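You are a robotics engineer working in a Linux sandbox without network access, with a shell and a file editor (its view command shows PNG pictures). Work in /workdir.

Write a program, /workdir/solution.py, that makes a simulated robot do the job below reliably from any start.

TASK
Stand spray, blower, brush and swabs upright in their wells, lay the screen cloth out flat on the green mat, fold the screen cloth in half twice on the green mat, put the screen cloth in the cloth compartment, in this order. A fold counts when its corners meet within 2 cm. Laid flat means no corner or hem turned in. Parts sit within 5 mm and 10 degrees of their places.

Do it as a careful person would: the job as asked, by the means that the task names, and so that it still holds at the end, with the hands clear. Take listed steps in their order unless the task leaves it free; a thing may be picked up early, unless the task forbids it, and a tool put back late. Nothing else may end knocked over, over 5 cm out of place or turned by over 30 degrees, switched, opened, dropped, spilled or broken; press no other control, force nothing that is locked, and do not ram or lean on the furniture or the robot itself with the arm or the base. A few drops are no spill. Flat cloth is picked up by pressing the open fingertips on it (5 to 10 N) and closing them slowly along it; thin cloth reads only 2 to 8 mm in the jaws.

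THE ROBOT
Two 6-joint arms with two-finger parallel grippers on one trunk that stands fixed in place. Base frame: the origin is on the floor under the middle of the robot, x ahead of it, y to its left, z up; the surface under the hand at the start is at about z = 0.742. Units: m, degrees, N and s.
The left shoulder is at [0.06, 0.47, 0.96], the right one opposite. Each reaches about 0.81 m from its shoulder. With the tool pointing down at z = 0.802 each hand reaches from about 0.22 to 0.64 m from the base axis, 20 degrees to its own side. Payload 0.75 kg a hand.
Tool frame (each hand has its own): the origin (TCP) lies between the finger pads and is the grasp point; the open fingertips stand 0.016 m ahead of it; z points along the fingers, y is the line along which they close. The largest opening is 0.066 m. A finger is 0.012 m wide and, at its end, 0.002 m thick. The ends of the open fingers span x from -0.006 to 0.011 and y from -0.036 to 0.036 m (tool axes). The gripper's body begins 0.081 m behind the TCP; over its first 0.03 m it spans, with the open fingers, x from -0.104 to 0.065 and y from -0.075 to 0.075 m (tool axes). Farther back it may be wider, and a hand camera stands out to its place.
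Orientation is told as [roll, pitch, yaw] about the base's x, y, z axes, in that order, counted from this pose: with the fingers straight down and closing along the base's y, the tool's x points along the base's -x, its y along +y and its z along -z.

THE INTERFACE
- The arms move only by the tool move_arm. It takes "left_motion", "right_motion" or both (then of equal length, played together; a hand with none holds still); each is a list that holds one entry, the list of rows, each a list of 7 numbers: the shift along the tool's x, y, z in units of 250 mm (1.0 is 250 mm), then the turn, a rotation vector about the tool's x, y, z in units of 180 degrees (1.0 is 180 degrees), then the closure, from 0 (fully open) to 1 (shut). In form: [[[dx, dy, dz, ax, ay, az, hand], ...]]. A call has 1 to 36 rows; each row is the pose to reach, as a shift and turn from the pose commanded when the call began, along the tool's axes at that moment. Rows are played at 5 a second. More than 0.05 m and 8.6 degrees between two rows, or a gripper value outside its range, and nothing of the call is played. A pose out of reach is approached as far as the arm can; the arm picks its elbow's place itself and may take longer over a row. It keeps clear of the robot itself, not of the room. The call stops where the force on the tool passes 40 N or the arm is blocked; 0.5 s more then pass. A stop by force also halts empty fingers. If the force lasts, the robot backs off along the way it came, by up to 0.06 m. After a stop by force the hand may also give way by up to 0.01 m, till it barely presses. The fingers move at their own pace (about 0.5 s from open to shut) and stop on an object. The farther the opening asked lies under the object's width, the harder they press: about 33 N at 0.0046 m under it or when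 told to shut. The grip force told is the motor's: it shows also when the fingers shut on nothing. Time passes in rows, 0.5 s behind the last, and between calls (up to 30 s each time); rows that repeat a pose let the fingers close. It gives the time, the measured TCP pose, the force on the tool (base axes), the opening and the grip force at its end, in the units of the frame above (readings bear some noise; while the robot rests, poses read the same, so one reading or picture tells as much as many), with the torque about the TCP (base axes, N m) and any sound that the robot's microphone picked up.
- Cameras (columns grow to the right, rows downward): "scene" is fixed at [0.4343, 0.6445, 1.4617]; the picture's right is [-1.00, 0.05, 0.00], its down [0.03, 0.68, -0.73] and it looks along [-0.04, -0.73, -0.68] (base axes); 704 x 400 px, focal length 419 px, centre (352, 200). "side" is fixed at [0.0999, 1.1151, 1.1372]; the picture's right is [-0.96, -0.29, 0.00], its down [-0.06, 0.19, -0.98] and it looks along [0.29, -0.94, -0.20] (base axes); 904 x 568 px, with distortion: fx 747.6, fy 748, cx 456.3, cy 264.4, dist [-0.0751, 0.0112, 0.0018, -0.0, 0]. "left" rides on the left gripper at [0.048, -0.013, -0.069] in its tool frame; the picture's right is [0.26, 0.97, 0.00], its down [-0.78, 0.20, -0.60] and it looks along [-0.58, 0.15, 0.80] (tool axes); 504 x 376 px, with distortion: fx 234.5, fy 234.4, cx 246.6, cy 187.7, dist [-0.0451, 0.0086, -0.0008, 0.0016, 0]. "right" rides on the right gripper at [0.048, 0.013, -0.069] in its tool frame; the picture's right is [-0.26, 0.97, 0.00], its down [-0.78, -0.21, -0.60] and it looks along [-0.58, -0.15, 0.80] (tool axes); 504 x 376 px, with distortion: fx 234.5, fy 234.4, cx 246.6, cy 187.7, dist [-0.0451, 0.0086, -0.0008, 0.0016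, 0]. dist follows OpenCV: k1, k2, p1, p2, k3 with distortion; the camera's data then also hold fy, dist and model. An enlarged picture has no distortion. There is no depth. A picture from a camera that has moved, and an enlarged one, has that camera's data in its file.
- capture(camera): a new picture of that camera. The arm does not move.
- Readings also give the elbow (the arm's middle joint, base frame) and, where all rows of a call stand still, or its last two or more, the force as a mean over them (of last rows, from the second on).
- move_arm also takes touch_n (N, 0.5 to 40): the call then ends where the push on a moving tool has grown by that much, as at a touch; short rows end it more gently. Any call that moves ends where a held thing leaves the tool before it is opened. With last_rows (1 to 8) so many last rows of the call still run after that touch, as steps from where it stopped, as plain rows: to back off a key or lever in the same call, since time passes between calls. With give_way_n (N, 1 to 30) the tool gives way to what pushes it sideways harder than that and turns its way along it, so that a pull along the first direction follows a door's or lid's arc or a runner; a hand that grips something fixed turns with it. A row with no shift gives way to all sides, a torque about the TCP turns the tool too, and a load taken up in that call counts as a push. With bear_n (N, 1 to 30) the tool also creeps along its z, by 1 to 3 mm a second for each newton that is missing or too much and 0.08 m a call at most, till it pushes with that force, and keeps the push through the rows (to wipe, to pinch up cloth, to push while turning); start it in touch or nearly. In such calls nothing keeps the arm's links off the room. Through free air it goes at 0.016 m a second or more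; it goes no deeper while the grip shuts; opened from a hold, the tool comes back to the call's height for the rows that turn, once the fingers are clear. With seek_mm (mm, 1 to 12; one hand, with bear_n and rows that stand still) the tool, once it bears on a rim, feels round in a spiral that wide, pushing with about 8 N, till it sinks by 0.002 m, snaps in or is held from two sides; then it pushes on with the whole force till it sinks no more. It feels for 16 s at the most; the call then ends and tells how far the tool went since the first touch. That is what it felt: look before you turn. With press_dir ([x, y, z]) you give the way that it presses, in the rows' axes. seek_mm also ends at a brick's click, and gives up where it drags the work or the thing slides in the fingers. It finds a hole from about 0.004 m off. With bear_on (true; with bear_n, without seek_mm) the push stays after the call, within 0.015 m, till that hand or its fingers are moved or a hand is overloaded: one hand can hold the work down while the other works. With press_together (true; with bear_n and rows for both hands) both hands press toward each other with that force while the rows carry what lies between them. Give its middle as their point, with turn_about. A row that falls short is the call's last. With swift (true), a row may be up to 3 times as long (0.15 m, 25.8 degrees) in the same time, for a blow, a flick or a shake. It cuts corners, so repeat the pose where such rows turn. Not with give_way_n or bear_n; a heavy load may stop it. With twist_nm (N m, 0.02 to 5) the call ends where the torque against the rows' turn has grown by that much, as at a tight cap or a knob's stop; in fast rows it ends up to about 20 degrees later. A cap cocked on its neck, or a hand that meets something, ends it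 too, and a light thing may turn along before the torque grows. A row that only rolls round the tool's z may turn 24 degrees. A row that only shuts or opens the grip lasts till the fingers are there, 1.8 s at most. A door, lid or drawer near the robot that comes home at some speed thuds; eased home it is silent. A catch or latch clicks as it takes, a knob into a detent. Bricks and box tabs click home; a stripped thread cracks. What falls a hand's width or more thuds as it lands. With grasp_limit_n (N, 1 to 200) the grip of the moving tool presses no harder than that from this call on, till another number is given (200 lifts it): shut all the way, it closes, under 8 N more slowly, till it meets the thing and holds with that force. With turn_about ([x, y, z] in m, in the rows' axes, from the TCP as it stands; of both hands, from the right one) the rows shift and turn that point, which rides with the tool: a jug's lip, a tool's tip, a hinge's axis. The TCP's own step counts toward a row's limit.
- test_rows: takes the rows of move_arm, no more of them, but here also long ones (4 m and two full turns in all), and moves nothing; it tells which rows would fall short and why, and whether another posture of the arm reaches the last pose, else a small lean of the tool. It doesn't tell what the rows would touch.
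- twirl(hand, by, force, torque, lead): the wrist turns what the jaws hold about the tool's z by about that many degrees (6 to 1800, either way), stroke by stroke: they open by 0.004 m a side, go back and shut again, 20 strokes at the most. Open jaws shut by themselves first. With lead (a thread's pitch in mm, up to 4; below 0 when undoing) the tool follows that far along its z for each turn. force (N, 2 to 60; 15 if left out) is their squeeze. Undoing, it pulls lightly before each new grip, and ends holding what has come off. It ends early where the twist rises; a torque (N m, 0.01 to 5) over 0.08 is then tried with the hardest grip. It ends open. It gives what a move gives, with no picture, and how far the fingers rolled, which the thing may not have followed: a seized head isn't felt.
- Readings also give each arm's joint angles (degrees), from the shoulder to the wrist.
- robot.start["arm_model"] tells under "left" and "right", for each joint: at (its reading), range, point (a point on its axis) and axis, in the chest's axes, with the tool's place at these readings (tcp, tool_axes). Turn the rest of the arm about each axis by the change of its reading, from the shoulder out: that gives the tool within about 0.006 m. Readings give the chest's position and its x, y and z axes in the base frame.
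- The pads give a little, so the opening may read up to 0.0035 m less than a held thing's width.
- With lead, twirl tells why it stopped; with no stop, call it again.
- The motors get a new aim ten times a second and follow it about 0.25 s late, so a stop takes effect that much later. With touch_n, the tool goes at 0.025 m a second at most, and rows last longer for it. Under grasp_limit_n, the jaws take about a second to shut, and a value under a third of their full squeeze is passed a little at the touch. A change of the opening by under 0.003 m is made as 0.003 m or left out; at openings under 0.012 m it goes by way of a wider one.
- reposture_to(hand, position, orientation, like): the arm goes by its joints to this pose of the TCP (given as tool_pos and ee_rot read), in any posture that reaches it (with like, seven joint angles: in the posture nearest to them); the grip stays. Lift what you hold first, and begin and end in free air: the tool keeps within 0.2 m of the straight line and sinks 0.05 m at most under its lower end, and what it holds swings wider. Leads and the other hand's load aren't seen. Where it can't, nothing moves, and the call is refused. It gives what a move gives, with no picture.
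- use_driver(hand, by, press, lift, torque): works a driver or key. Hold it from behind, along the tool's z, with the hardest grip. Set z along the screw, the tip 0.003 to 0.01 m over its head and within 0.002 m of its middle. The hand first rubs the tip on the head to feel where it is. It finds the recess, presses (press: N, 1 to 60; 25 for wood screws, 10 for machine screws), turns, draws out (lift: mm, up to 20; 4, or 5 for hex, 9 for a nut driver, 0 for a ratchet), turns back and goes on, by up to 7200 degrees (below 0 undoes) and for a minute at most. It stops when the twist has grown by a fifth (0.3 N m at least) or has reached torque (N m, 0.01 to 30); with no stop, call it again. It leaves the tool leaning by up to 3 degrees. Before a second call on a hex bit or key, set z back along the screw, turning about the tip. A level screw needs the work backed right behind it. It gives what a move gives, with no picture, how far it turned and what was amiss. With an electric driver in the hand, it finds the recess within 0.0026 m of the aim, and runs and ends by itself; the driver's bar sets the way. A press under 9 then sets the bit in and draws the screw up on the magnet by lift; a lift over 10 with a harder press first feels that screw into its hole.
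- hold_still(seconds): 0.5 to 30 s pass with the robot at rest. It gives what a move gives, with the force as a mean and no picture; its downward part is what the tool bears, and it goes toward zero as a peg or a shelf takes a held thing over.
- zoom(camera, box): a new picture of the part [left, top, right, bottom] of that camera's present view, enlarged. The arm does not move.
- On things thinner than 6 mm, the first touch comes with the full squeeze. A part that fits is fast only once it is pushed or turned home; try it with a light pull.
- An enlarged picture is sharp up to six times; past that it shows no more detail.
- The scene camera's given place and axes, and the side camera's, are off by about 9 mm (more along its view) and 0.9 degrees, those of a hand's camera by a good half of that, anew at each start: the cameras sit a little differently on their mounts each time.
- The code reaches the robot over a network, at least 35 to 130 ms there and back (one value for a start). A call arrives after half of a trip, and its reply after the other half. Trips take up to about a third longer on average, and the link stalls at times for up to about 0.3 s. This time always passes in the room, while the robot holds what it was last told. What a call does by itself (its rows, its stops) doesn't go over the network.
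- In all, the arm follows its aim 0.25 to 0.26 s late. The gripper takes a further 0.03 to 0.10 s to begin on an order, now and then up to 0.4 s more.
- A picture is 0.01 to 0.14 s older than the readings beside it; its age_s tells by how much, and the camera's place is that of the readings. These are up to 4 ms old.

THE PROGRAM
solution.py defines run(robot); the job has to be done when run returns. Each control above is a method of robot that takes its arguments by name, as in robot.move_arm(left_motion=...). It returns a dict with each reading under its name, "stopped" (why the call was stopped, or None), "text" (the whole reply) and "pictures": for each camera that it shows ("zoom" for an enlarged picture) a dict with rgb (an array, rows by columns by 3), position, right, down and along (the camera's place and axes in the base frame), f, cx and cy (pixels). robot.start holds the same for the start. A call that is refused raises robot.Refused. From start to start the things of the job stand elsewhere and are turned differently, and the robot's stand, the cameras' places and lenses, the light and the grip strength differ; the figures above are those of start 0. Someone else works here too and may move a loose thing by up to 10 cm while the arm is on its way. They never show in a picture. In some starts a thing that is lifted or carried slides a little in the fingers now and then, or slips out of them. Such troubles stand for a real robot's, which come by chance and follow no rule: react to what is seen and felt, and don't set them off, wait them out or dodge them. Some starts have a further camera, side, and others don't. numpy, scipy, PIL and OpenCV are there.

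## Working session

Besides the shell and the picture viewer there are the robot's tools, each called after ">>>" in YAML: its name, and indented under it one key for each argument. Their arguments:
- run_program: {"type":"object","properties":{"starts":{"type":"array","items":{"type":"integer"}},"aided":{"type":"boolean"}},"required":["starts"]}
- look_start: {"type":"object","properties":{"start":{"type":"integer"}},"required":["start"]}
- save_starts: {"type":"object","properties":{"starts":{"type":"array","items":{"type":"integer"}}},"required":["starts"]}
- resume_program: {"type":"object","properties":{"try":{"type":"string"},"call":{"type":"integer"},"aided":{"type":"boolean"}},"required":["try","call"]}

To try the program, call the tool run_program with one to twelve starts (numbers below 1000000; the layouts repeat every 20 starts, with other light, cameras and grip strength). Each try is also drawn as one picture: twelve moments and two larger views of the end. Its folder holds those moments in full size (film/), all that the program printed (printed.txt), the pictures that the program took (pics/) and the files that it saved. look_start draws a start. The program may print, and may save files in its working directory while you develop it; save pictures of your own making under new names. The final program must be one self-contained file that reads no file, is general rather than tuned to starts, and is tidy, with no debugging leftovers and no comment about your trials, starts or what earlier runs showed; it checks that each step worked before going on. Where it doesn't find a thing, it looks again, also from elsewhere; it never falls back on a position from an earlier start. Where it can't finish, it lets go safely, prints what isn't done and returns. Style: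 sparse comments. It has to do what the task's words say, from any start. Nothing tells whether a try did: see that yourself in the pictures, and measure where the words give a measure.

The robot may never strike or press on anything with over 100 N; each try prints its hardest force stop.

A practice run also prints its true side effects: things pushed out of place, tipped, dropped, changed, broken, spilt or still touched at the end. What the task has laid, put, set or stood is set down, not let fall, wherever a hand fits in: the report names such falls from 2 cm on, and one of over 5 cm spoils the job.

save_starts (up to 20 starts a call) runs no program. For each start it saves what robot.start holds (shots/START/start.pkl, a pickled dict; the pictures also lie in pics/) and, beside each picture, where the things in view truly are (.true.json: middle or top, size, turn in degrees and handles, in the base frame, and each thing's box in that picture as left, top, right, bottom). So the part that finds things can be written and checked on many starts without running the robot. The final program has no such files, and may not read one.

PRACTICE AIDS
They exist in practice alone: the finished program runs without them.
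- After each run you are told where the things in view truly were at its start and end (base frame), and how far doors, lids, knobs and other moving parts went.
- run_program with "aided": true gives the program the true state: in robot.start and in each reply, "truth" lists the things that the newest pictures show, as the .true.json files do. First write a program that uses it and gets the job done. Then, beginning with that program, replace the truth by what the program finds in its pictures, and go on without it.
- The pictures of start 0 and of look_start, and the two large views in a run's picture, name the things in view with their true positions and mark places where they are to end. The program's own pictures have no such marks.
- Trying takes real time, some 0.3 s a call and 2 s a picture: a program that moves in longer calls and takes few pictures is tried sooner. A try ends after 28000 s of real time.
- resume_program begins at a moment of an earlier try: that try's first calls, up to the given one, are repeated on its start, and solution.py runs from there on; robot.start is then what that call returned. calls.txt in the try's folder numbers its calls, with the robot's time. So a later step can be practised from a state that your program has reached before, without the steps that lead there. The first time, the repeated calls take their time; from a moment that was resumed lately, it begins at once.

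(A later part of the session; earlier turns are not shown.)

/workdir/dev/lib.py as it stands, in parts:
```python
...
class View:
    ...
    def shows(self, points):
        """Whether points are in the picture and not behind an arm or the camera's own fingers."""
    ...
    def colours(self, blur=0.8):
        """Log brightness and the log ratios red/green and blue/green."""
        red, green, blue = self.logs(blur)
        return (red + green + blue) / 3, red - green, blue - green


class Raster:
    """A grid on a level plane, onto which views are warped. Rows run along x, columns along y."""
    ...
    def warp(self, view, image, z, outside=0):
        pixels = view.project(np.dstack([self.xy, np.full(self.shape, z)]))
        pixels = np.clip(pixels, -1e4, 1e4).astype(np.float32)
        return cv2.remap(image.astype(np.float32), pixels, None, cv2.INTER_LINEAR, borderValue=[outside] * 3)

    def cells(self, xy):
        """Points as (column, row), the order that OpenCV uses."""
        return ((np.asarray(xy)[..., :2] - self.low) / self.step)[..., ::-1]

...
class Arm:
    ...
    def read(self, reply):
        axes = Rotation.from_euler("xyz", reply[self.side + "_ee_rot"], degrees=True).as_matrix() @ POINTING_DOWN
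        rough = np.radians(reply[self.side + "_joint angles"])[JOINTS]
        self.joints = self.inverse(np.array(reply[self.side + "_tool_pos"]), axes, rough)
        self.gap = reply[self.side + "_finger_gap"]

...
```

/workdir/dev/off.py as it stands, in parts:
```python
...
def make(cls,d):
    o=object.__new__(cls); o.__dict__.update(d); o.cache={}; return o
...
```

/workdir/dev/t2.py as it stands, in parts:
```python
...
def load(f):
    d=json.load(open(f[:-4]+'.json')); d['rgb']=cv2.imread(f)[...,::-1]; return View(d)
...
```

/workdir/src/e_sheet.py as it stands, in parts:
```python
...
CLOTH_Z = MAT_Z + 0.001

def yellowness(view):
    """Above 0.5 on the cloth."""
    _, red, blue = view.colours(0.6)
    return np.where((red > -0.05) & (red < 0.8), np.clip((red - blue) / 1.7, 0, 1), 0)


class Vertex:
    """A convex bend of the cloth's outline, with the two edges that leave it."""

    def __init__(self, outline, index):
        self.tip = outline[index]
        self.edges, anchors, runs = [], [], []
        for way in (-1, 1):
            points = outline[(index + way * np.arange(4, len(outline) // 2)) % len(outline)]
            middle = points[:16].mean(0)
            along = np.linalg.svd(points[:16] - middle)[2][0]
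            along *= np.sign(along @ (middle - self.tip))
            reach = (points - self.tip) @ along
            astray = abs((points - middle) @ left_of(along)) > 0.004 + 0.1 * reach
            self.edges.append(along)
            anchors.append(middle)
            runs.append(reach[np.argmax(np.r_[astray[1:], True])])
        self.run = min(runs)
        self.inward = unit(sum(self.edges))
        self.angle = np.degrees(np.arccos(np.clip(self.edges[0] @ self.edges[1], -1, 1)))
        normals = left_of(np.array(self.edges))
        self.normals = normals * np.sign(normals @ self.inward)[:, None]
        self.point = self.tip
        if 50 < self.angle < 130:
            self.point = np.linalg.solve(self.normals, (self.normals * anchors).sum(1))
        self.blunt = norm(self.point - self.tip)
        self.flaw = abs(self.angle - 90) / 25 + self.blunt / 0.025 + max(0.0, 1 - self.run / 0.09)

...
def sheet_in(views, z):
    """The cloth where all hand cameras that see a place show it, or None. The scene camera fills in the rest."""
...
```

```bash
cd /workdir; cat src/f_wells.py; cat dev/devtools.py dev/xlib.py dev/x18.py dev/x19.py dev/t21.py dev/off.py dev/build.py; ls runs/038_start22 | head -50
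```

```text
# ---------------------------------------------------------------- putting the items into their wells

TRAVEL_Z = 0.92
HOVER = 0.09
GRIP_FORCE = 20
TABLE_END = -0.505
WELL_DEPTH = CASE_Z - FLOOR_Z
# How far aside each try at a well aims; every third also feels round for it.
TRIES = [(0, 0), (0, 0), (0, 0), (0, 0.002), (0, -0.002), (0, 0), (0.002, 0), (-0.002, 0), (0, 0)]
LOOKOUTS = [(0.56, 0.24), (0.42, 0.28), (0.46, -0.08), (0.44, -0.42), (0.66, 0.05), (0.66, -0.3)]


def hand_boxes(opening):
    """Low and high corners, in tool axes, of boxes around the body, the camera and the fingers."""
    boxes = [((-0.104, -0.075, -0.3), (0.065, 0.075, -0.081)), ((0.028, -0.04, -0.09), (0.07, 0.04, -0.05))]
    for back in np.arange(0.006, 0.1, 0.012):
        half = opening / 2 + 0.003 + 0.42 * back
        boxes.append(((-0.006 - 0.1 * back, -half, TIP - back - 0.006), (0.009 + 0.1 * back, half, TIP - back + 0.006)))
    return np.moveaxis(np.array(boxes), 1, 0)


def room(poses, opening, points):
    """The least distance that the hand keeps from these points, and its body and camera from the table."""
    low, high = hand_boxes(opening)
    least = 0.05
    for position, axes in poses:
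        local = ((points[norm(points - position) < 0.24] - position) @ axes)[:, None]
        lowest = position[2] + np.minimum(low[:2] * axes[2], high[:2] * axes[2]).sum(1).min()
        least = min(least, lowest - MAT_Z, np.maximum(low - local, local - high).max(2).min(initial=1))
    return least


def backed(pose, distance):
    return pose[0] - distance * pose[1][:, 2], pose[1]


def way_in(pose):
    """From travelling height to a pose, the last stretch along the fingers."""
    hover = backed(pose, HOVER)
    return [raised(hover, max(0.0, TRAVEL_Z - hover[0][2])), hover, backed(pose, HOVER / 2), pose]


def heap_in(views):
    """Points that are yellow in every view that shows them."""
    points = np.moveaxis(np.mgrid[0.22:0.7:0.012, -0.3:0.5:0.012, 0.75:0.83:0.012], 0, -1).reshape(-1, 3)
    shown = np.array([view.shows(points) for view in views])
    yellow = np.array([sample(yellowness(view), view.project(points), 0) > 0.5 for view in views])
    return points[(yellow | ~shown).all(0) & (yellow & shown).any(0)] - 0.012 * UP


def fixtures(mat):
    """Points on the wall, the tester box and its leaning sign, which stand fixed around the mat."""
    wall = np.mgrid[-0.36:0.44:0.02, TABLE_END:TABLE_END:1j, 0.75:1.2:0.02].reshape(3, -1).T
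    tester = np.mgrid[0.127:0.235:12j, 0.545:0.8:30j, 0.77:0.81:5j].reshape(3, -1).T
    sign = np.linspace((0.235, 0, 0.77), (0.395, 0, 1.0), 20)[:, None] + np.outer(np.arange(0.44, 0.8, 0.015), (0, 1, 0))
    return np.r_[wall, tester, sign.reshape(-1, 3)] + at(mat.centre, 0)


class Packer:
    """Brings each item to where the right hand can take it from above, and stands it in its well."""

    def __init__(self, rig, mat):
        self.rig, self.mat, self.items = rig, mat, kit()
        self.case, self.heap, self.held, self.fixed = None, np.zeros((0, 3)), None, fixtures(mat)

    def loose(self):
        return [item for item in self.items if not item.packed]

    def obstacles(self, item):
        corners = self.case.corners(CASE_Z)
        return np.concatenate([self.heap, self.fixed, *np.linspace(corners, np.roll(corners, 1, 0), 20)] + [
            other.surface(other.foot, other.axis, 0.01) for other in self.items if other is not item and other.foot is not None])

    def go_look(self, side, spot, distance):
        rig, other = self.rig, HANDS[side == "left"]
        spot = spot[0], max(spot[1], self.mat.centre[1] + TABLE_END + 0.12)
        rig.lift(*HANDS, height=TRAVEL_Z)
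        rig.move(speed=0.22, closures={side: 0.0} if self.held is None else None,
                 **{side: rig.vantage(side, at(spot, TABLE_Z), distance), other: rig.parked(other)})
        return rig.look(side)

    def find_case(self):
        for dx, dy in ((0, 0), (0.08, 0.06), (-0.02, -0.1)):
            spot = self.mat.point([0.0, -0.335]) if self.case is None else self.case.point([0.04, 0])
            view, items = self.go_look("right", spot + [dx, dy], 0.3), self.loose()
            packed = [item for item in self.items if item.packed]
            case, rating = Case.rough(view, items).fit(view, items, (0.005, 0.005, 0.002, 1.5), packed, outline=True)
            log("case", case.centre, case.yaw, case.z, rating)
            if rating > LIKELY:
                return self.set_case(case)
        raise GiveUp("the kit case was not found")

    def set_case(self, case):
        self.case = case
        for item in self.items:
            if item.packed:
                item.foot = case.well(item) - WELL_DEPTH * UP

    def survey(self, item):
        """Finds this item, and on the way the other loose ones and the heap of cloth."""
        spots = LOOKOUTS if item.foot is None else [item.foot[:2]] + LOOKOUTS
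        views, best = [], (0.0,)
        for spot in spots:
            views.append(self.go_look("left" if spot[1] > 0 else "right", spot, 0.42))
            pair = [views[-1], self.rig.look("scene")]
            if len(views) == 1 and (spot[1] > 0 or not len(self.heap)):
                self.heap = heap_in(pair)
            for other in self.loose():
                if other is item or other.foot is None or spot[1] > 0:
                    found = other.find(pair)
                    if other is item:
                        best = max(best, found, key=lambda place: place[0])
                    elif found[0] > (LIKELY if other.foot is None else SURE):
                        other.foot, other.axis = found[1:]
            if best[0] > SURE and (len(views) > 1 or all(other is item or other.foot is not None for other in self.loose())):
                break
        if best[0] < LIKELY:
            raise GiveUp(f"the {item.name} was not found")
        item.foot, item.axis = best[1:]

    def grips(self, item, side):
        """Poses in which this hand could take the item, each with its cost."""
        arm, centre = self.rig.arms[side], item.foot + item.grip * item.axis
        out = arm.outward(centre)
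        if item.axis[2] > 0.7:
            return [((centre, facing(out + swing, lean)), abs(swing) / 60 + abs(lean - 25) / 25)
                    for swing in range(-90, 91, 15) for lean in (0, 15, 20, 26, 33, 40, 48, 56, 64)]
        grips = []
        for lean, spin in itertools.product((32, 26, 20, 10, 0, -10, -20, -30), (180, 0)):
            axes = facing(bearing(-item.axis), lean, spin)
            short = max(0.0, TIP + (0.002 + 0.006 * abs(axes[2, 0]) - item.radius) / -axes[2, 2])
            grips.append((backed((centre, axes), short), abs(lean - 32) / 20 if lean >= 20 and spin else 4 + abs(lean) / 20))
        return grips

    def drops(self, item, side, grip):
        """Poses on the mat at which to let go: upright where the grip allows it, else lying in a handier way."""
        arm, right = self.rig.arms[side], self.rig.arms["right"]
        foot, axis = (item.foot - grip[0]) @ grip[1], item.axis @ grip[1]
        for local in itertools.product((-0.04, -0.08, -0.12, 0.0), (0.06, 0.02, 0.1, -0.04)):
            spot = self.mat.point(local)
            out = arm.outward(spot)
            if axis[2] < -0.3 and axis[0] < 0.1:
                if all(right.can(pose) for pose in way_in((at(spot, MAT_Z + item.grip), facing(90)))):
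                    for swing in (0, 25, -25):
                        axes = facing(out + swing, np.degrees(np.arctan2(-axis[0], -axis[2])))
                        yield at(spot, MAT_Z) - axes @ foot, axes
            else:
                for heading in (-30, -70, 10, 150, 110):
                    yield at(spot, grip[0][2] + MAT_Z - TABLE_Z), yawed(heading - bearing(-item.axis)) @ grip[1]

    def route(self, item, side, grip, drop, opening, obstacles):
        """The lowest way from grip to drop that clears everything, or None."""
        arm, body = self.rig.arms[side], (item.surface(item.foot, item.axis, 0.012) - grip[0]) @ grip[1]
        if not all(arm.can(pose) for pose in way_in(drop)) or room(way_in(drop), opening, obstacles) < 0.02:
            return None
        for height in (0.015, 0.04, 0.07, 0.1, 0.145):
            route = [raised(grip, height), raised(drop, height)]
            poses = route[:1] + arm.line(*route, 14)
            points = np.array([position + body @ axes.T for position, axes in poses])
            near = obstacles[obstacles[:, 2] > points[..., 2].min() - 0.015]
            if (points[..., 2].min() > MAT_Z + 0.008 and all(arm.can(pose) for pose in poses)
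                    and room(poses[1:], item.width, obstacles) > 0.012
                    and (not len(near) or cKDTree(near).query(points[1:].reshape(-1, 3))[0].min() > 0.016)):
                return route + [raised(drop, 0.012)]
        return None

    def plan(self, item):
        """The clearest way to bring the item onto the mat: its room, side, opening, grip and route; or None."""
        obstacles, choices = self.obstacles(item), []
        for side in HANDS:
            for grip, cost in self.grips(item, side):
                if all(self.rig.arms[side].can(pose) for pose in way_in(grip)):
                    for play in (0.02, 0.012):
                        opening = min(JAW, 2 * item.radius + play)
                        clear = room(way_in(grip), opening, obstacles)
                        choices.append((cost + 2 * (play < 0.02) + 400 * max(0.0, 0.016 - clear), clear, side, opening, grip))
        for _, clear, side, opening, grip in sorted(choices, key=lambda choice: choice[0])[:60]:
            for drop in self.drops(item, side, grip):
                route = self.route(item, side, grip, drop, opening, obstacles)
                if route:
                    return clear, side, opening, grip, route
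        return None

    def take(self, item, side, grip, opening):
        """Looks at the item once more from close by and grips it. Gives how far it was from where it was thought."""
        rig, arm, other = self.rig, self.rig.arms[side], HANDS[side == "left"]
        rig.lift(*HANDS, height=TRAVEL_Z)
        if norm(rig.arms[other].goal[0] - grip[0]) < 0.35:
            rig.park(other)
        if rig.move(speed=0.22, closures={side: 0.0}, **{side: way_in(grip)[:2]}):
            raise Lost
        view = rig.look(side)
        rating, foot, axis = item.on_table(item.foot, item.axis, [view], 0.006)
        note("hover", rig, item=item, place=(foot, axis), view=view, rating=rating)
        if rating < LIKELY + 0.05 or norm(foot - item.foot) > 0.02:
            raise Lost
        turn = yawed(bearing(axis) - bearing(item.axis)) if axis[2] < 0.7 else np.eye(3)
        grip, shift = (foot + turn @ (grip[0] - item.foot), turn @ grip[1]), foot - item.foot
        item.foot, item.axis = foot, axis
        if rig.move(speed=0.07, closures={side: 1 - opening / JAW}, **{side: [backed(grip, HOVER - 0.01), grip]}):
            self.fixed = np.r_[self.fixed, tip_of(arm.pose) + np.outer((-0.5, 0.5), opening * grip[1][:, 1])]
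            rig.move(**{side: backed(arm.goal, 0.04)})
            raise Lost
        rig.settle(side)
        rig.jaws({side: 0.0}, grasp_limit_n=GRIP_FORCE)
        position, axes = arm.pose
        self.held = ((foot - position) @ axes, axis @ axes)
        log("gripped", item.name, side, arm.gap, rig.reply[side + "_finger_force"], self.held)
        self.check_grip(item, side)
        return shift

    def check_grip(self, item, side):
        """Keeps track of where the held item is, and of whether it still is held."""
        position, axes = self.rig.arms[side].pose
        item.foot, item.axis = position + axes @ self.held[0], axes @ self.held[1]
        if not 0.4 * item.width < self.rig.arms[side].gap < 2 * item.radius + 0.004:
            raise Lost

    def carry(self, item, side, route, speed=0.14):
        stopped = self.rig.move(speed=speed, **{side: route})
        self.check_grip(item, side)
        if stopped:
            raise Lost

    def see_in_hand(self, item, side):
        view = self.rig.look(side)
        position, axes = view.tool
        self.check_grip(item, side)
        freedom = np.r_[shifts([item.axis, np.cross(item.axis, axes[:, 1]), axes[:, 1]], (0.005, 0.0025, 0.001)),
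                        turns([axes[:, 1], np.cross(item.axis, axes[:, 1])], (3, 0.7))]
        for width in (1, 3):
            rating, foot, axis = item.fit(item.foot, item.axis, [view], freedom * width, 0.06)
            note("held", self.rig, item=item, place=(foot, axis), view=view, rating=rating)
            if rating > LIKELY + 0.05:
                item.foot, item.axis, self.held = foot, axis, ((foot - position) @ axes, axis @ axes)
                return view
        raise Lost

    def standing(self, foot, axes):
        """The pose, turned about like this, at which the held item stands upright on this spot."""
        axes = upright_to(axes @ self.held[1]).T @ axes
        return foot - axes @ self.held[0], axes

    def let_go(self, item, side, play=0.016):
        rig, arm = self.rig, self.rig.arms[side]
        rig.jaws({side: min(JAW, 2 * item.radius + play)}, rows=4, grasp_limit_n=200)
        self.held = None
        rig.move(speed=0.12, **{side: way_in(arm.goal)[1::-1]})

    def bring(self, item, side, opening, grip, route):
        rig = self.rig
        shift = self.take(item, side, grip, opening)
        self.carry(item, side, [(route[0][0] + shift, route[0][1])] + route[1:])
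        self.see_in_hand(item, side)
        drop = raised(route[-1], -0.012)
        if item.axis[2] > 0.7:
            drop = self.standing(at(item.foot, MAT_Z), drop[1])
        self.carry(item, side, [raised(drop, 0.012), raised(drop, 0.004)], 0.06)
        rig.settle(side)
        rig.press(side, 3, rows=6)
        self.check_grip(item, side)
        note("stood", rig, item=item)
        self.let_go(item, side)

    def aim(self, item):
        """With the item in hand beside its well, gives where the well is."""
        others = [other for other in self.items if other.packed] + [item]
        for _ in range(3):
            axes = facing(90 + self.case.yaw)
            beside = at(self.case.point(item.well + [-0.045, 0.012]), self.case.z + 0.016)
            self.carry(item, "right", self.standing(beside, axes))
            view = self.see_in_hand(item, "right")
            case, rating = self.case.fit(view, self.loose(), (0.003, 0.003, 0.001, 0.5), others)
            close, match = case.fit(view, [item], (0.001, 0.001, 0.0001, 0.01), others)
            note("well", self.rig, item=item, case=close, view=view, rating=(rating, match))
            if min(rating, match) > LIKELY and item.foot[2] > case.z + 0.004:
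                self.set_case(case)
                return close.well(item)
            if min(rating, match) <= LIKELY:
                self.find_case()
                self.cross_case(item)
        raise Lost

    def cross_case(self, item):
        over = at(self.case.point([0.0, item.well[1] + 0.012]), self.case.z + 0.018)
< truncated lines 286-324 >
...ting < LIKELY - 0.1:
            raise Lost
        return self.in_well(item)

    def in_well(self, item):
        return abs(item.foot + WELL_DEPTH * UP - self.case.well(item)).max() < 0.008 and item.axis[2] > np.cos(np.radians(8))

    def step(self, item):
        """One move that brings the item nearer to its well."""
        grip = (item.foot + item.grip * item.axis, facing(90 + self.case.yaw))
        opening = min(JAW, 2 * item.radius + 0.016)
        if (item.axis[2] > 0.96 and all(self.rig.arms["right"].can(pose) for pose in way_in(grip))
                and room(way_in(grip), opening, self.obstacles(item)) > 0.004):
            self.take(item, "right", grip, opening)
            self.insert(item)
            item.packed = self.seated(item)
            return
        plan = self.plan(item)
        if plan is None:
            raise Lost
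        log("plan", item.name, plan[:3], plan[3][0], lean_of(plan[3]), [p[0] for p in plan[4]])
        self.bring(item, *plan[1:])

    def pack(self, item):
        known = False
        for _ in range(12):
            if not known:
                self.survey(item)
                if self.in_well(item):
                    item.packed = True
                    return
            try:
                self.step(item)
                known = True
            except Lost:
                log("LOST", item.name, traceback.format_exc().split("\n")[-6:-2])
                known = False
                for side, arm in self.rig.arms.items():
                    if arm.closure > 0.9:
                        self.let_go(item, side)
            if item.packed:
                return
        raise GiveUp(f"the {item.name} could not be stood in its well")
import pickle, time, os, traceback
np.set_printoptions(linewidth=200, suppress=True, precision=3)
class Spy:
    """dev wrapper: counts calls, keeps truth"""
    def __init__(s, robot, n0=0):
        s._r = robot; s.start = robot.start; s.Refused = robot.Refused; s.n = n0; s.truth = {}; s.time = 0
        s._note(robot.start)
    def _note(s, r):
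        for t in r.get('truth') or []: s.truth[t['name']] = t
        s.time = r.get('time_s', s.time)
    def __getattr__(s, name):
        if name.startswith('_'): raise AttributeError(name)
        f = getattr(s._r, name)
        def g(**k):
            s.n += 1
            r = f(**k); s._note(r)
            if r.get('stopped'): log('   [%d] %s stopped: %s' % (s.n, name, r['stopped']))
            odd = [l for l in r['text'].split('\n') if not l.startswith(('left_', 'right_', 'left joints', 'right joints', 'chest', 'time', 'taken', 'stopped')) and 'times;' not in l and 'so far' not in l and 'truth' not in l]
            if odd and name != 'test_rows': log('   [%d] %s note: %s' % (s.n, name, ' | '.join(odd)[:300]))
            return r
        return g
def checkpoint(name, rig, **things):
    spy = rig.robot; rig.robot = None
    pickle.dump(dict(rig=rig.__dict__ | dict(arms={k: a.__dict__ for k, a in rig.arms.items()}), n=spy.n, start=spy.start,
                     things={k: (type(v).__name__, v.__dict__) for k, v in things.items()}), open(name + '.ckpt', 'wb'))
    rig.robot = spy
    log('CHECKPOINT', name, 'call', spy.n, 'time', spy.time)
def restore(path, robot):
    D = pickle.load(open(path, 'rb'))
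    def make(cls, d):
        o = object.__new__(cls); o.__dict__.update(d); return o
    rig = make(Rig, D['rig']); rig.arms = {k: make(Arm, a) for k, a in rig.arms.items()}
    rig.robot = Spy(robot, D['n']); rig.robot.start = D['start']
    return rig, {k: make(globals()[c], d) for k, (c, d) in D['things'].items()}
def save(name, rgb): cv2.imwrite(name, np.ascontiguousarray(rgb[..., ::-1]))

import builtins
T0=time.time()
def log(*a):
    with open('log.txt','a') as f: builtins.print(*a,file=f)
print=log
NOTE=[0]
TN=dict(spray='spray bottle',blower='air blower',brush='dust brush',swabs='swab tube')
def note_item(tag,rig,item,place=None,view=None,rating=None,case=None,well=None):
    t=rig.robot.truth.get(TN[item.name],{}); foot,axis=place or (item.foot,item.axis)
    if view is not None:
        im=cv2.resize(np.ascontiguousarray(view.rgb),None,fx=2,fy=2,interpolation=cv2.INTER_CUBIC)
        pts=foot+item.edges(foot,axis,view)[0]@upright_to(axis).T
        if case is not None:
            loc,_=case.rims([item],False); pts=np.r_[pts,np.c_[case.point(loc[:,:2]),np.full(len(loc),case.z)]]
        for q in view.project(pts)*2+.5: cv2.circle(im,tuple(np.int32(q.clip(-1e4,1e4)*16).tolist()),12,(255,255,0),-1,cv2.LINE_AA,4)
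        save(tag+'_'+item.name+'.png',im)
    log(tag,item.name,'c',rig.robot.n,'t',rig.robot.time,'w',round(time.time()-T0),'foot',(foot*1000).round(1),'axis',axis[:2].round(3),'r',None if rating is None else np.round(rating,2),
        '' if well is None else 'off well %s'%((foot-well)*1000).round(1),'true',t.get('centre'),t.get('tilt'),'gap',[a.gap for a in rig.arms.values()])
def note(name,rig,sheet=None,pts=None,**k):
    """dev: picture and truth of this moment"""
    NOTE[0]+=1; tag='n%02d_%s'%(NOTE[0],name)
    if 'item' in k: return note_item(tag,rig,**k)
    if sheet is None:
        if pts is None: pts=np.array([[x,y,z] for x in (.25,.62) for y in (-.3,.12) for z in (.74,1.05 if name=='hung' else .8)])
        save(tag+'.png',rig.look_at('scene',pts,1.0).rgb)
    t=rig.robot.truth.get('screen cloth',{})
    if sheet is not None:
        g=Raster((.2,-.57),(.7,.35),.001); c=sheet.centre
        g=Raster(c-[.22,.26],c+[.22,.26],.001)
        pts=np.dstack([g.xy,np.full(g.shape,CLOTH_Z)])
        im=g.warp(sheet.views[-1],sheet.views[-1].rgb,CLOTH_Z)*.6
        for v in sheet.views[-2::-1]:
            m=v.shows(pts[::4,::4]); m=cv2.resize(m.astype(np.uint8),g.shape[::-1])>0; im[m]=g.warp(v,v.rgb,CLOTH_Z)[m]
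        im=np.ascontiguousarray(im.clip(0,255).astype(np.uint8)); P=lambda p:tuple(int(round(a)) for a in g.cells(p))
        cv2.polylines(im,[g.cells(sheet.outline).round().astype(np.int32)],True,(255,255,255),1)
        for v in sheet.vertices:
            cv2.circle(im,P(v.point),4,(0,255,255),1); cv2.putText(im,'%.1f'%v.flaw,P(v.point+v.inward*.03),0,.5,(0,0,255),2)
        for k,q in enumerate(t.get('own_corners',[])): cv2.circle(im,P(q),3,(255,0,0),-1)
        cv2.putText(im,tag,(3,15),0,.5,(255,255,255),1)
        save(tag+'.png',im); pickle.dump(([v.__dict__ for v in sheet.views],t),open(tag+'.pkl','wb'))
    log(tag,'c',rig.robot.n,'t',rig.robot.time,'w',round(time.time()-T0),t.get('own_corners'),t.get('lies_open'),[a.gap for a in rig.arms.values()],
        '' if sheet is None else ('area %.3f'%(sheet.area/CLOTH**2),sheet.box.size.round(3).tolist()))
def which_start():
    return int(os.getcwd().split('start')[-1].split('_')[0])
def adopt(robot, ckpt, n0=0):
    """resume anywhere: calibration from a checkpoint, state from robot.start"""
    rig, things = restore(ckpt, robot); rig.robot.n = n0
    rig.take(robot.start)
    for a in rig.arms.values():
        a.wanted = a.joints.copy(); a.goal = a.pose; a.aim = a.forward(a.servo_aim(a.joints, 0))[:2]; a.aim_known = False
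        a.closure = 1.0 if a.gap < .012 else float(np.clip(1 - a.gap / JAW, 0, 1))
    return rig, things
def closeup(rig, name, p, side, dist=.17, r=.05):
    rig.lift(side); rig.move(speed=.22, closures={side: 0.0}, **{side: rig.vantage(side, np.array(p, float), dist)})
    save(name + '.png', rig.look_at(side, np.array(p) + r * np.array(list(itertools.product((-1, 1), (-1, 1), (0,)))), 1.0).rgb)
def true_corners(rig): return np.array(rig.robot.truth['screen cloth']['own_corners'])
def any_level(arm,xy,closing,z=CLOTH_Z):
    ps=[p for p in (arm.level(at(xy,z),closing+90),arm.level(at(xy,z),closing-90)) if p]
    return min(ps,key=lambda p:abs(wrap(arm.yaw(p)-arm.outward(p[0])))+2*lean_of(p)) if ps else None
def touch(rig,side,pose,opening,force):
    rig.lift(side)
    rig.move(speed=.22,closures={side:1-opening/JAW},**{side:[rig.arms[side].above(pose,.1),raised(pose,.03)]}); rig.settle(side,within=.002)
    rig.move(speed=.08,relax=False,**{side:raised(pose,.002)})
    if force: rig.press(side,force)
def slide(rig,side,shift,force,speed=.05):
    a=rig.arms[side]; n=int(np.ceil(norm(shift)/speed*5)); g=a.goal; R=a.aim[1]
    r=rig.follow({side:[(g[0]+at(shift,0)*k/n,g[1]) for k in range(1,n+1)]},relax=False,**(dict(bear_n=force,press_dir=(-R[2]).tolist()) if force else {}))
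    a.aim=(at(a.aim[0],a.forward(a.joints)[0][2]),a.aim[1]) if force else a.aim; a.aim_known=False
    log('slide',r,a.pose[0],a.goal[0],rig.reply[side+'_contact_force'])
def peek(rig,name,cam,p,r=.05):
    save(name+'.png',rig.look_at(cam,np.array(p)+r*np.array(list(itertools.product((-1,1),(-1,1),(0,.6)))),1.0).rgb); log(name,true_corners(rig).tolist(),[a.gap for a in rig.arms.values()],rig.robot.time)
def shut(rig,side,force=7,rows=6):
    for k in range(3):
        if not rig.press(side,force,0.0,rows=rows if k==0 else 2): break
    log('shut',side,rig.arms[side].gap)
def shake(rig,bases,vec,n=3):
    rig.follow({s:[(b[0]+np.array(vec)*k,b[1]) for k in (1,-1)*n+(0,0)] for s,b in bases.items()},swift=True)
def edge_spot(v,toward,inner,opening,s=.012):
    i=int(np.argmax(np.array(v.edges)@unit(toward))); n=v.normals[i]
    return v.point+n*(inner-opening/2)+v.edges[i]*s, bearing(n)
def pinch2(rig,poses,opening,force=7):
    rig.move(speed=0.22, closures=dict.fromkeys(poses, 1 - opening / JAW),
             **{side: [rig.arms[side].above(pose, 0.12), raised(pose, 0.03)] for side, pose in poses.items()})
    rig.settle(*poses, within=0.0015)
    rig.move(speed=0.08, relax=False, **{side: raised(pose, 0.002) for side, pose in poses.items()})
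    for side in poses: rig.press(side, force, bear_on=True)
    for side in poses: shut(rig,side,force)
def forces(rig,tag): log(tag,[(rig.reply[s+'_contact_force'],rig.arms[s].pose[0].round(3).tolist(),rig.arms[s].gap) for s in HANDS],rig.robot.time)
def variant():
    n=int(open('/workdir/tmp/variant').read()); open('/workdir/tmp/variant','w').write(str(n+1)); log('VARIANT',n); return n
def scoop(rig,side,way,shift,force,rows=8):
    a=rig.arms[side]; aim=a.aim; c0=a.closure
    plan=[(a.inverse(aim[0]+at(way,0)*shift*k/rows,aim[1],a.wanted),c0+(1-c0)*k/rows) for k in range(1,rows+1)]
    r=rig.send({side:plan},bear_n=force,press_dir=(-UP@aim[1]).tolist())
    if not r: a.aim=(at(a.aim[0],a.forward(a.joints)[0][2]),a.aim[1])
    a.goal,a.wanted,a.aim_known=a.pose,a.joints,False
    if r: rig.press(side,force,0.0,rows=2)
    log('scoop',r,a.gap,tip_of(a.pose))
def scoop_at(rig,side,edge,way,opening,out=.006,tilt=3,force=7,z=CLOTH_Z):
    a=rig.arms[side]; pose=any_level(a,edge+way*(opening/2-out),bearing(way),z); t=tip_of(pose)
    ax=rotation(-np.radians(tilt)*at(left_of(way),0))@pose[1]; pose=(t-TIP*ax[:,2],ax)
    touch(rig,side,pose,opening,force); scoop(rig,side,way,opening/2,force); return a.yaw(pose)
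def packer_of(rig,th):
    P=Packer(rig,th['mat'])
    for it in P.items: it.packed=True
    P.set_case(th['case']); return P
def cloth_part(rig,mat,P,stage=0,around=None):
    P.heap=np.zeros((0,3)); F=Fingers(rig,P.obstacles(None)); S=Spreader(F,mat); D=Folder(F,mat,P); ck=lambda n:checkpoint(n,rig,mat=mat,case=P.case)
    if around is not None: S.around=np.array(around)
    sheet=S.spread() if stage==0 else S.look()
    if stage<1: ck('flat')
    if stage<2: sheet=D.fold_first(sheet); ck('strip')
    if stage<3: sheet=D.fold_second(sheet); ck('packet')
    D.stow(sheet); rig.park()
def run(robot):
  try:
    rig=Rig(Spy(robot)); mat,_=calibrate(rig); checkpoint('cal',rig,mat=mat)
    P=Packer(rig,mat); P.find_case()
    for it in P.items: P.pack(it)
    rig.lift(*HANDS,height=TRAVEL_Z); rig.park(); checkpoint('items',rig,mat=mat,case=P.case)
    cloth_part(rig,mat,P)
  except Exception: log(traceback.format_exc())
def run(robot):
  try:
    rig,th=restore('/workdir/runs/035_start%d/items.ckpt'%which_start(),robot)
    cloth_part(rig,th['mat'],packer_of(rig,th))
  except Exception: log(traceback.format_exc())
from off import *
ims=[]
for f in sys.argv[1:]:
    vs,t=pickle.load(open(f,'rb'))
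    for d in vs[:2]:
        v=make(View,d); im=np.ascontiguousarray(v.rgb).copy()
        px=np.moveaxis(np.mgrid[0:v.size[0]:2,0:v.size[1]:2],0,-1).astype(float); P=v.on_plane(px,.743); sh=cv2.resize(v.shows(P).T.astype(np.uint8),tuple(v.size),interpolation=0)
        im=(255*(im/255.)**.6).astype(np.uint8)
        cv2.drawContours(im,cv2.findContours(sh,cv2.RETR_LIST,1)[0],-1,(255,0,0),1); cv2.drawContours(im,cv2.findContours((yellowness(v)>.5).astype(np.uint8),cv2.RETR_LIST,1)[0],-1,(0,0,255),1); ims.append(im)
cv2.imwrite('/workdir/tmp/m1.png',np.vstack([np.hstack(ims[k:k+2]) for k in range(0,len(ims),2)])[...,::-1])
import sys,pickle,json,glob,time; sys.path.insert(0,'/workdir/dev')
from lib import *
np.set_printoptions(linewidth=200, suppress=True, precision=4)
def make(cls,d):
    o=object.__new__(cls); o.__dict__.update(d); o.cache={}; return o
def rig_of(ckpt):
    D=pickle.load(open(ckpt,'rb')); rig=make(Rig,D['rig']); rig.arms={k:make(Arm,a) for k,a in rig.arms.items()}; return rig
def view_of(rig,f,side,gap=.066):
    d=json.load(open(f[:-4]+'.json')); d['rgb']=cv2.imread(f)[...,::-1]; v=View(d); a=rig.arms[side]
    v.joints=a.joints_of(v); v.gap=gap; v.balls=[]; v.tool=a.true_pose(v.joints); v.position,v.axes=a.camera(v.tool); v.camera=side; return v
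def overlay(it,foot,axis,v,size=300):
    px=v.project(it.surface(foot,axis)); lo,hi=px.min(0).clip(0),np.minimum(px.max(0),v.size); c=(lo+hi)/2; s=size/((hi-lo).max()*1.2)
    M=np.array([[s,0,size/2-s*c[0]],[0,s,size/2-s*c[1]]]); im=cv2.warpAffine(np.ascontiguousarray(v.rgb),M,(size,size),flags=cv2.INTER_CUBIC)
    loc,n=it.edges(foot,axis,v)
    for q in (v.project(foot+loc@upright_to(axis).T)-c)*s+size/2: cv2.circle(im,tuple(np.int32(q*16).tolist()),12,(255,255,0),-1,cv2.LINE_AA,4)
    return im
NAMES=['spray bottle','air blower','dust brush','swab tube']
def truth(n): return {t['name']:t for f in glob.glob('/workdir/shots/%d/pics/*.true.json'%n) for t in json.load(open(f))['things']}
import sys,glob
parts=sorted(glob.glob('/workdir/src/[a-y]_*.py'))
main=sys.argv[1] if len(sys.argv)>1 else '/workdir/src/z_run.py'
lib='\n\n'.join(open(p).read() for p in parts)
open('/workdir/dev/lib.py','w').write(lib+'\nlog=print\ndef note(*a,**k): pass\n')
if main!='lib':
    pre='' if main.endswith('z_run.py') else open('/workdir/dev/devtools.py').read()+'\n\n'+open('/workdir/dev/xlib.py').read()+'\n\n'
    open('/workdir/solution.py','w').write(lib+'\n\n'+pre+open(main).read())
calls.txt
film
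film.png
log.txt
n01_look.pkl
n01_look.png
n02_look.pkl
n02_look.png
n03_look.pkl
n03_look.png
n04_look.pkl
n04_look.png
n05_look.pkl
n05_look.png
n06_look.pkl
n06_look.png
n07_look.pkl
n07_look.png
n08_look.pkl
n08_look.png
n09_look.pkl
n09_look.png
n10_look.pkl
n10_look.png
n11_hung.png
n12_look.pkl
n12_look.png
n13_hung.png
pics
printed.txt
solution.py
```

```bash
cd /workdir; cat > dev/t22.py <<'E'
from off import *
ims=[]
for f in sys.argv[1:]:
    vs,t=pickle.load(open(f,'rb'))
    d=vs[0]
    v=make(View,d); im=np.ascontiguousarray(v.rgb).copy()
    l,r,b=v.colours(.6)
    g=lambda a,lo,hi: cv2.applyColorMap(((a-lo)/(hi-lo)*255).clip(0,255).astype(np.uint8),cv2.COLORMAP_TURBO)[...,::-1]
    ims.append(np.hstack([im,g(r,-.5,.5),g(r-b,0,2)]))
cv2.imwrite('/workdir/tmp/m1.png',np.vstack(ims)[...,::-1])
E
cd dev; python3 build.py lib; python3 t22.py ../runs/038_start22/n02_look.pkl ../runs/038_start22/n12_look.pkl
```

```text
(no output)
```

View /workdir/tmp/m1.png

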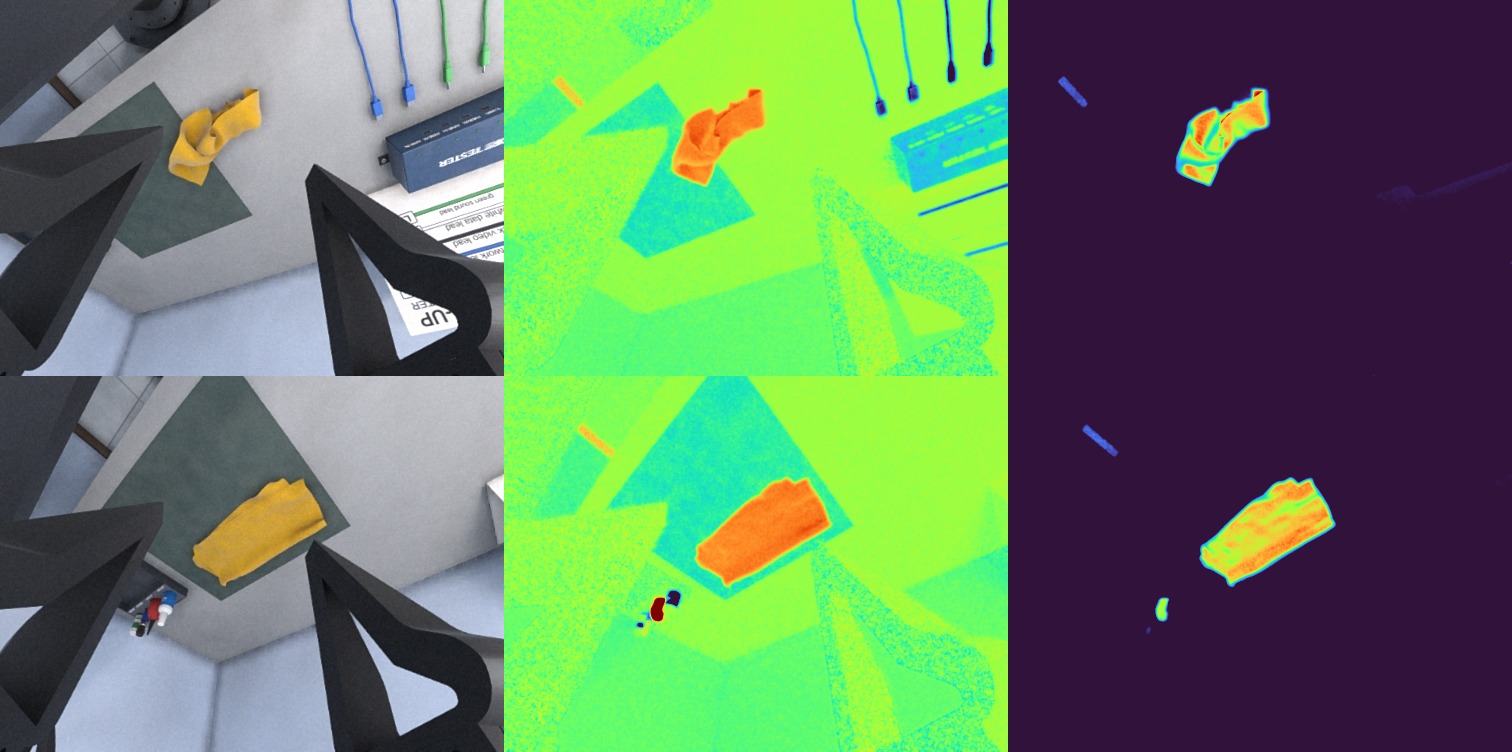

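```bash
cd /workdir; python3 - <<'E'
import re
p='src/e_sheet.py'; s=open(p).read()
old=s[s.index('def yellowness'):s.index('class Vertex')]
new='''def yellowness(view):
    """Above 0.5 on the cloth, in its shadows and its sheen too."""
    _, red, blue = view.colours(0.6)
    hue, logs = (red > -0.05) & (red < 0.6), view.logs(0.6)
    chroma, sure = np.exp(logs[0]) - np.exp(logs[2]), hue & (red - blue > 1.0)
    level = np.median(chroma[sure]) if sure.sum() > 50 else np.inf
    return hue * np.maximum((red - blue) / 2.0, 1.2 * chroma / level).clip(0, 1)


'''
s=s.replace(old,new)
s=s.replace("        self.tip = outline[index]\n","        self.index, self.tip = index, outline[index]\n")
open(p,'w').write(s)
E
cd dev; python3 build.py lib; cat > t23.py <<'E'
from off import *
ims=[]
for f in sys.argv[1:]:
    vs,t=pickle.load(open(f,'rb')); views=[make(View,d) for d in vs]; sheet=sheet_in(views,CLOTH_Z)
    c=sheet.centre; g=Raster(c-[.2,.24],c+[.2,.24],.001); pts=np.dstack([g.xy,np.full(g.shape,CLOTH_Z)])
    im=g.warp(views[-1],views[-1].rgb,CLOTH_Z)*.6
    for v in views[-2::-1]:
        m=v.shows(pts[::4,::4]); m=cv2.resize(m.astype(np.uint8),g.shape[::-1])>0; im[m]=g.warp(v,v.rgb,CLOTH_Z)[m]
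    im=np.ascontiguousarray(im.clip(0,255).astype(np.uint8)); P=lambda p:tuple(int(round(a)) for a in g.cells(p))
    cv2.polylines(im,[g.cells(sheet.outline).round().astype(np.int32)],True,(255,255,255),1)
    for v in sheet.vertices:
        cv2.circle(im,P(v.point),4,(0,255,255),1); cv2.putText(im,'%.1f'%v.flaw,P(v.point+v.inward*.03),0,.5,(0,0,255),2)
    for q in t.get('own_corners',[]): cv2.circle(im,P(q),3,(255,0,0),-1)
    ims.append(im[:399,:479])
while len(ims)%3: ims.append(ims[0]*0)
cv2.imwrite('/workdir/tmp/m1.png',np.vstack([np.hstack(ims[k:k+3]) for k in range(0,len(ims),3)])[...,::-1])
E
python3 t23.py ../runs/038_start22/n0{1,2,4,6,8}_look.pkl ../runs/038_start22/n12_look.pkl
```

```text
(no output)
```

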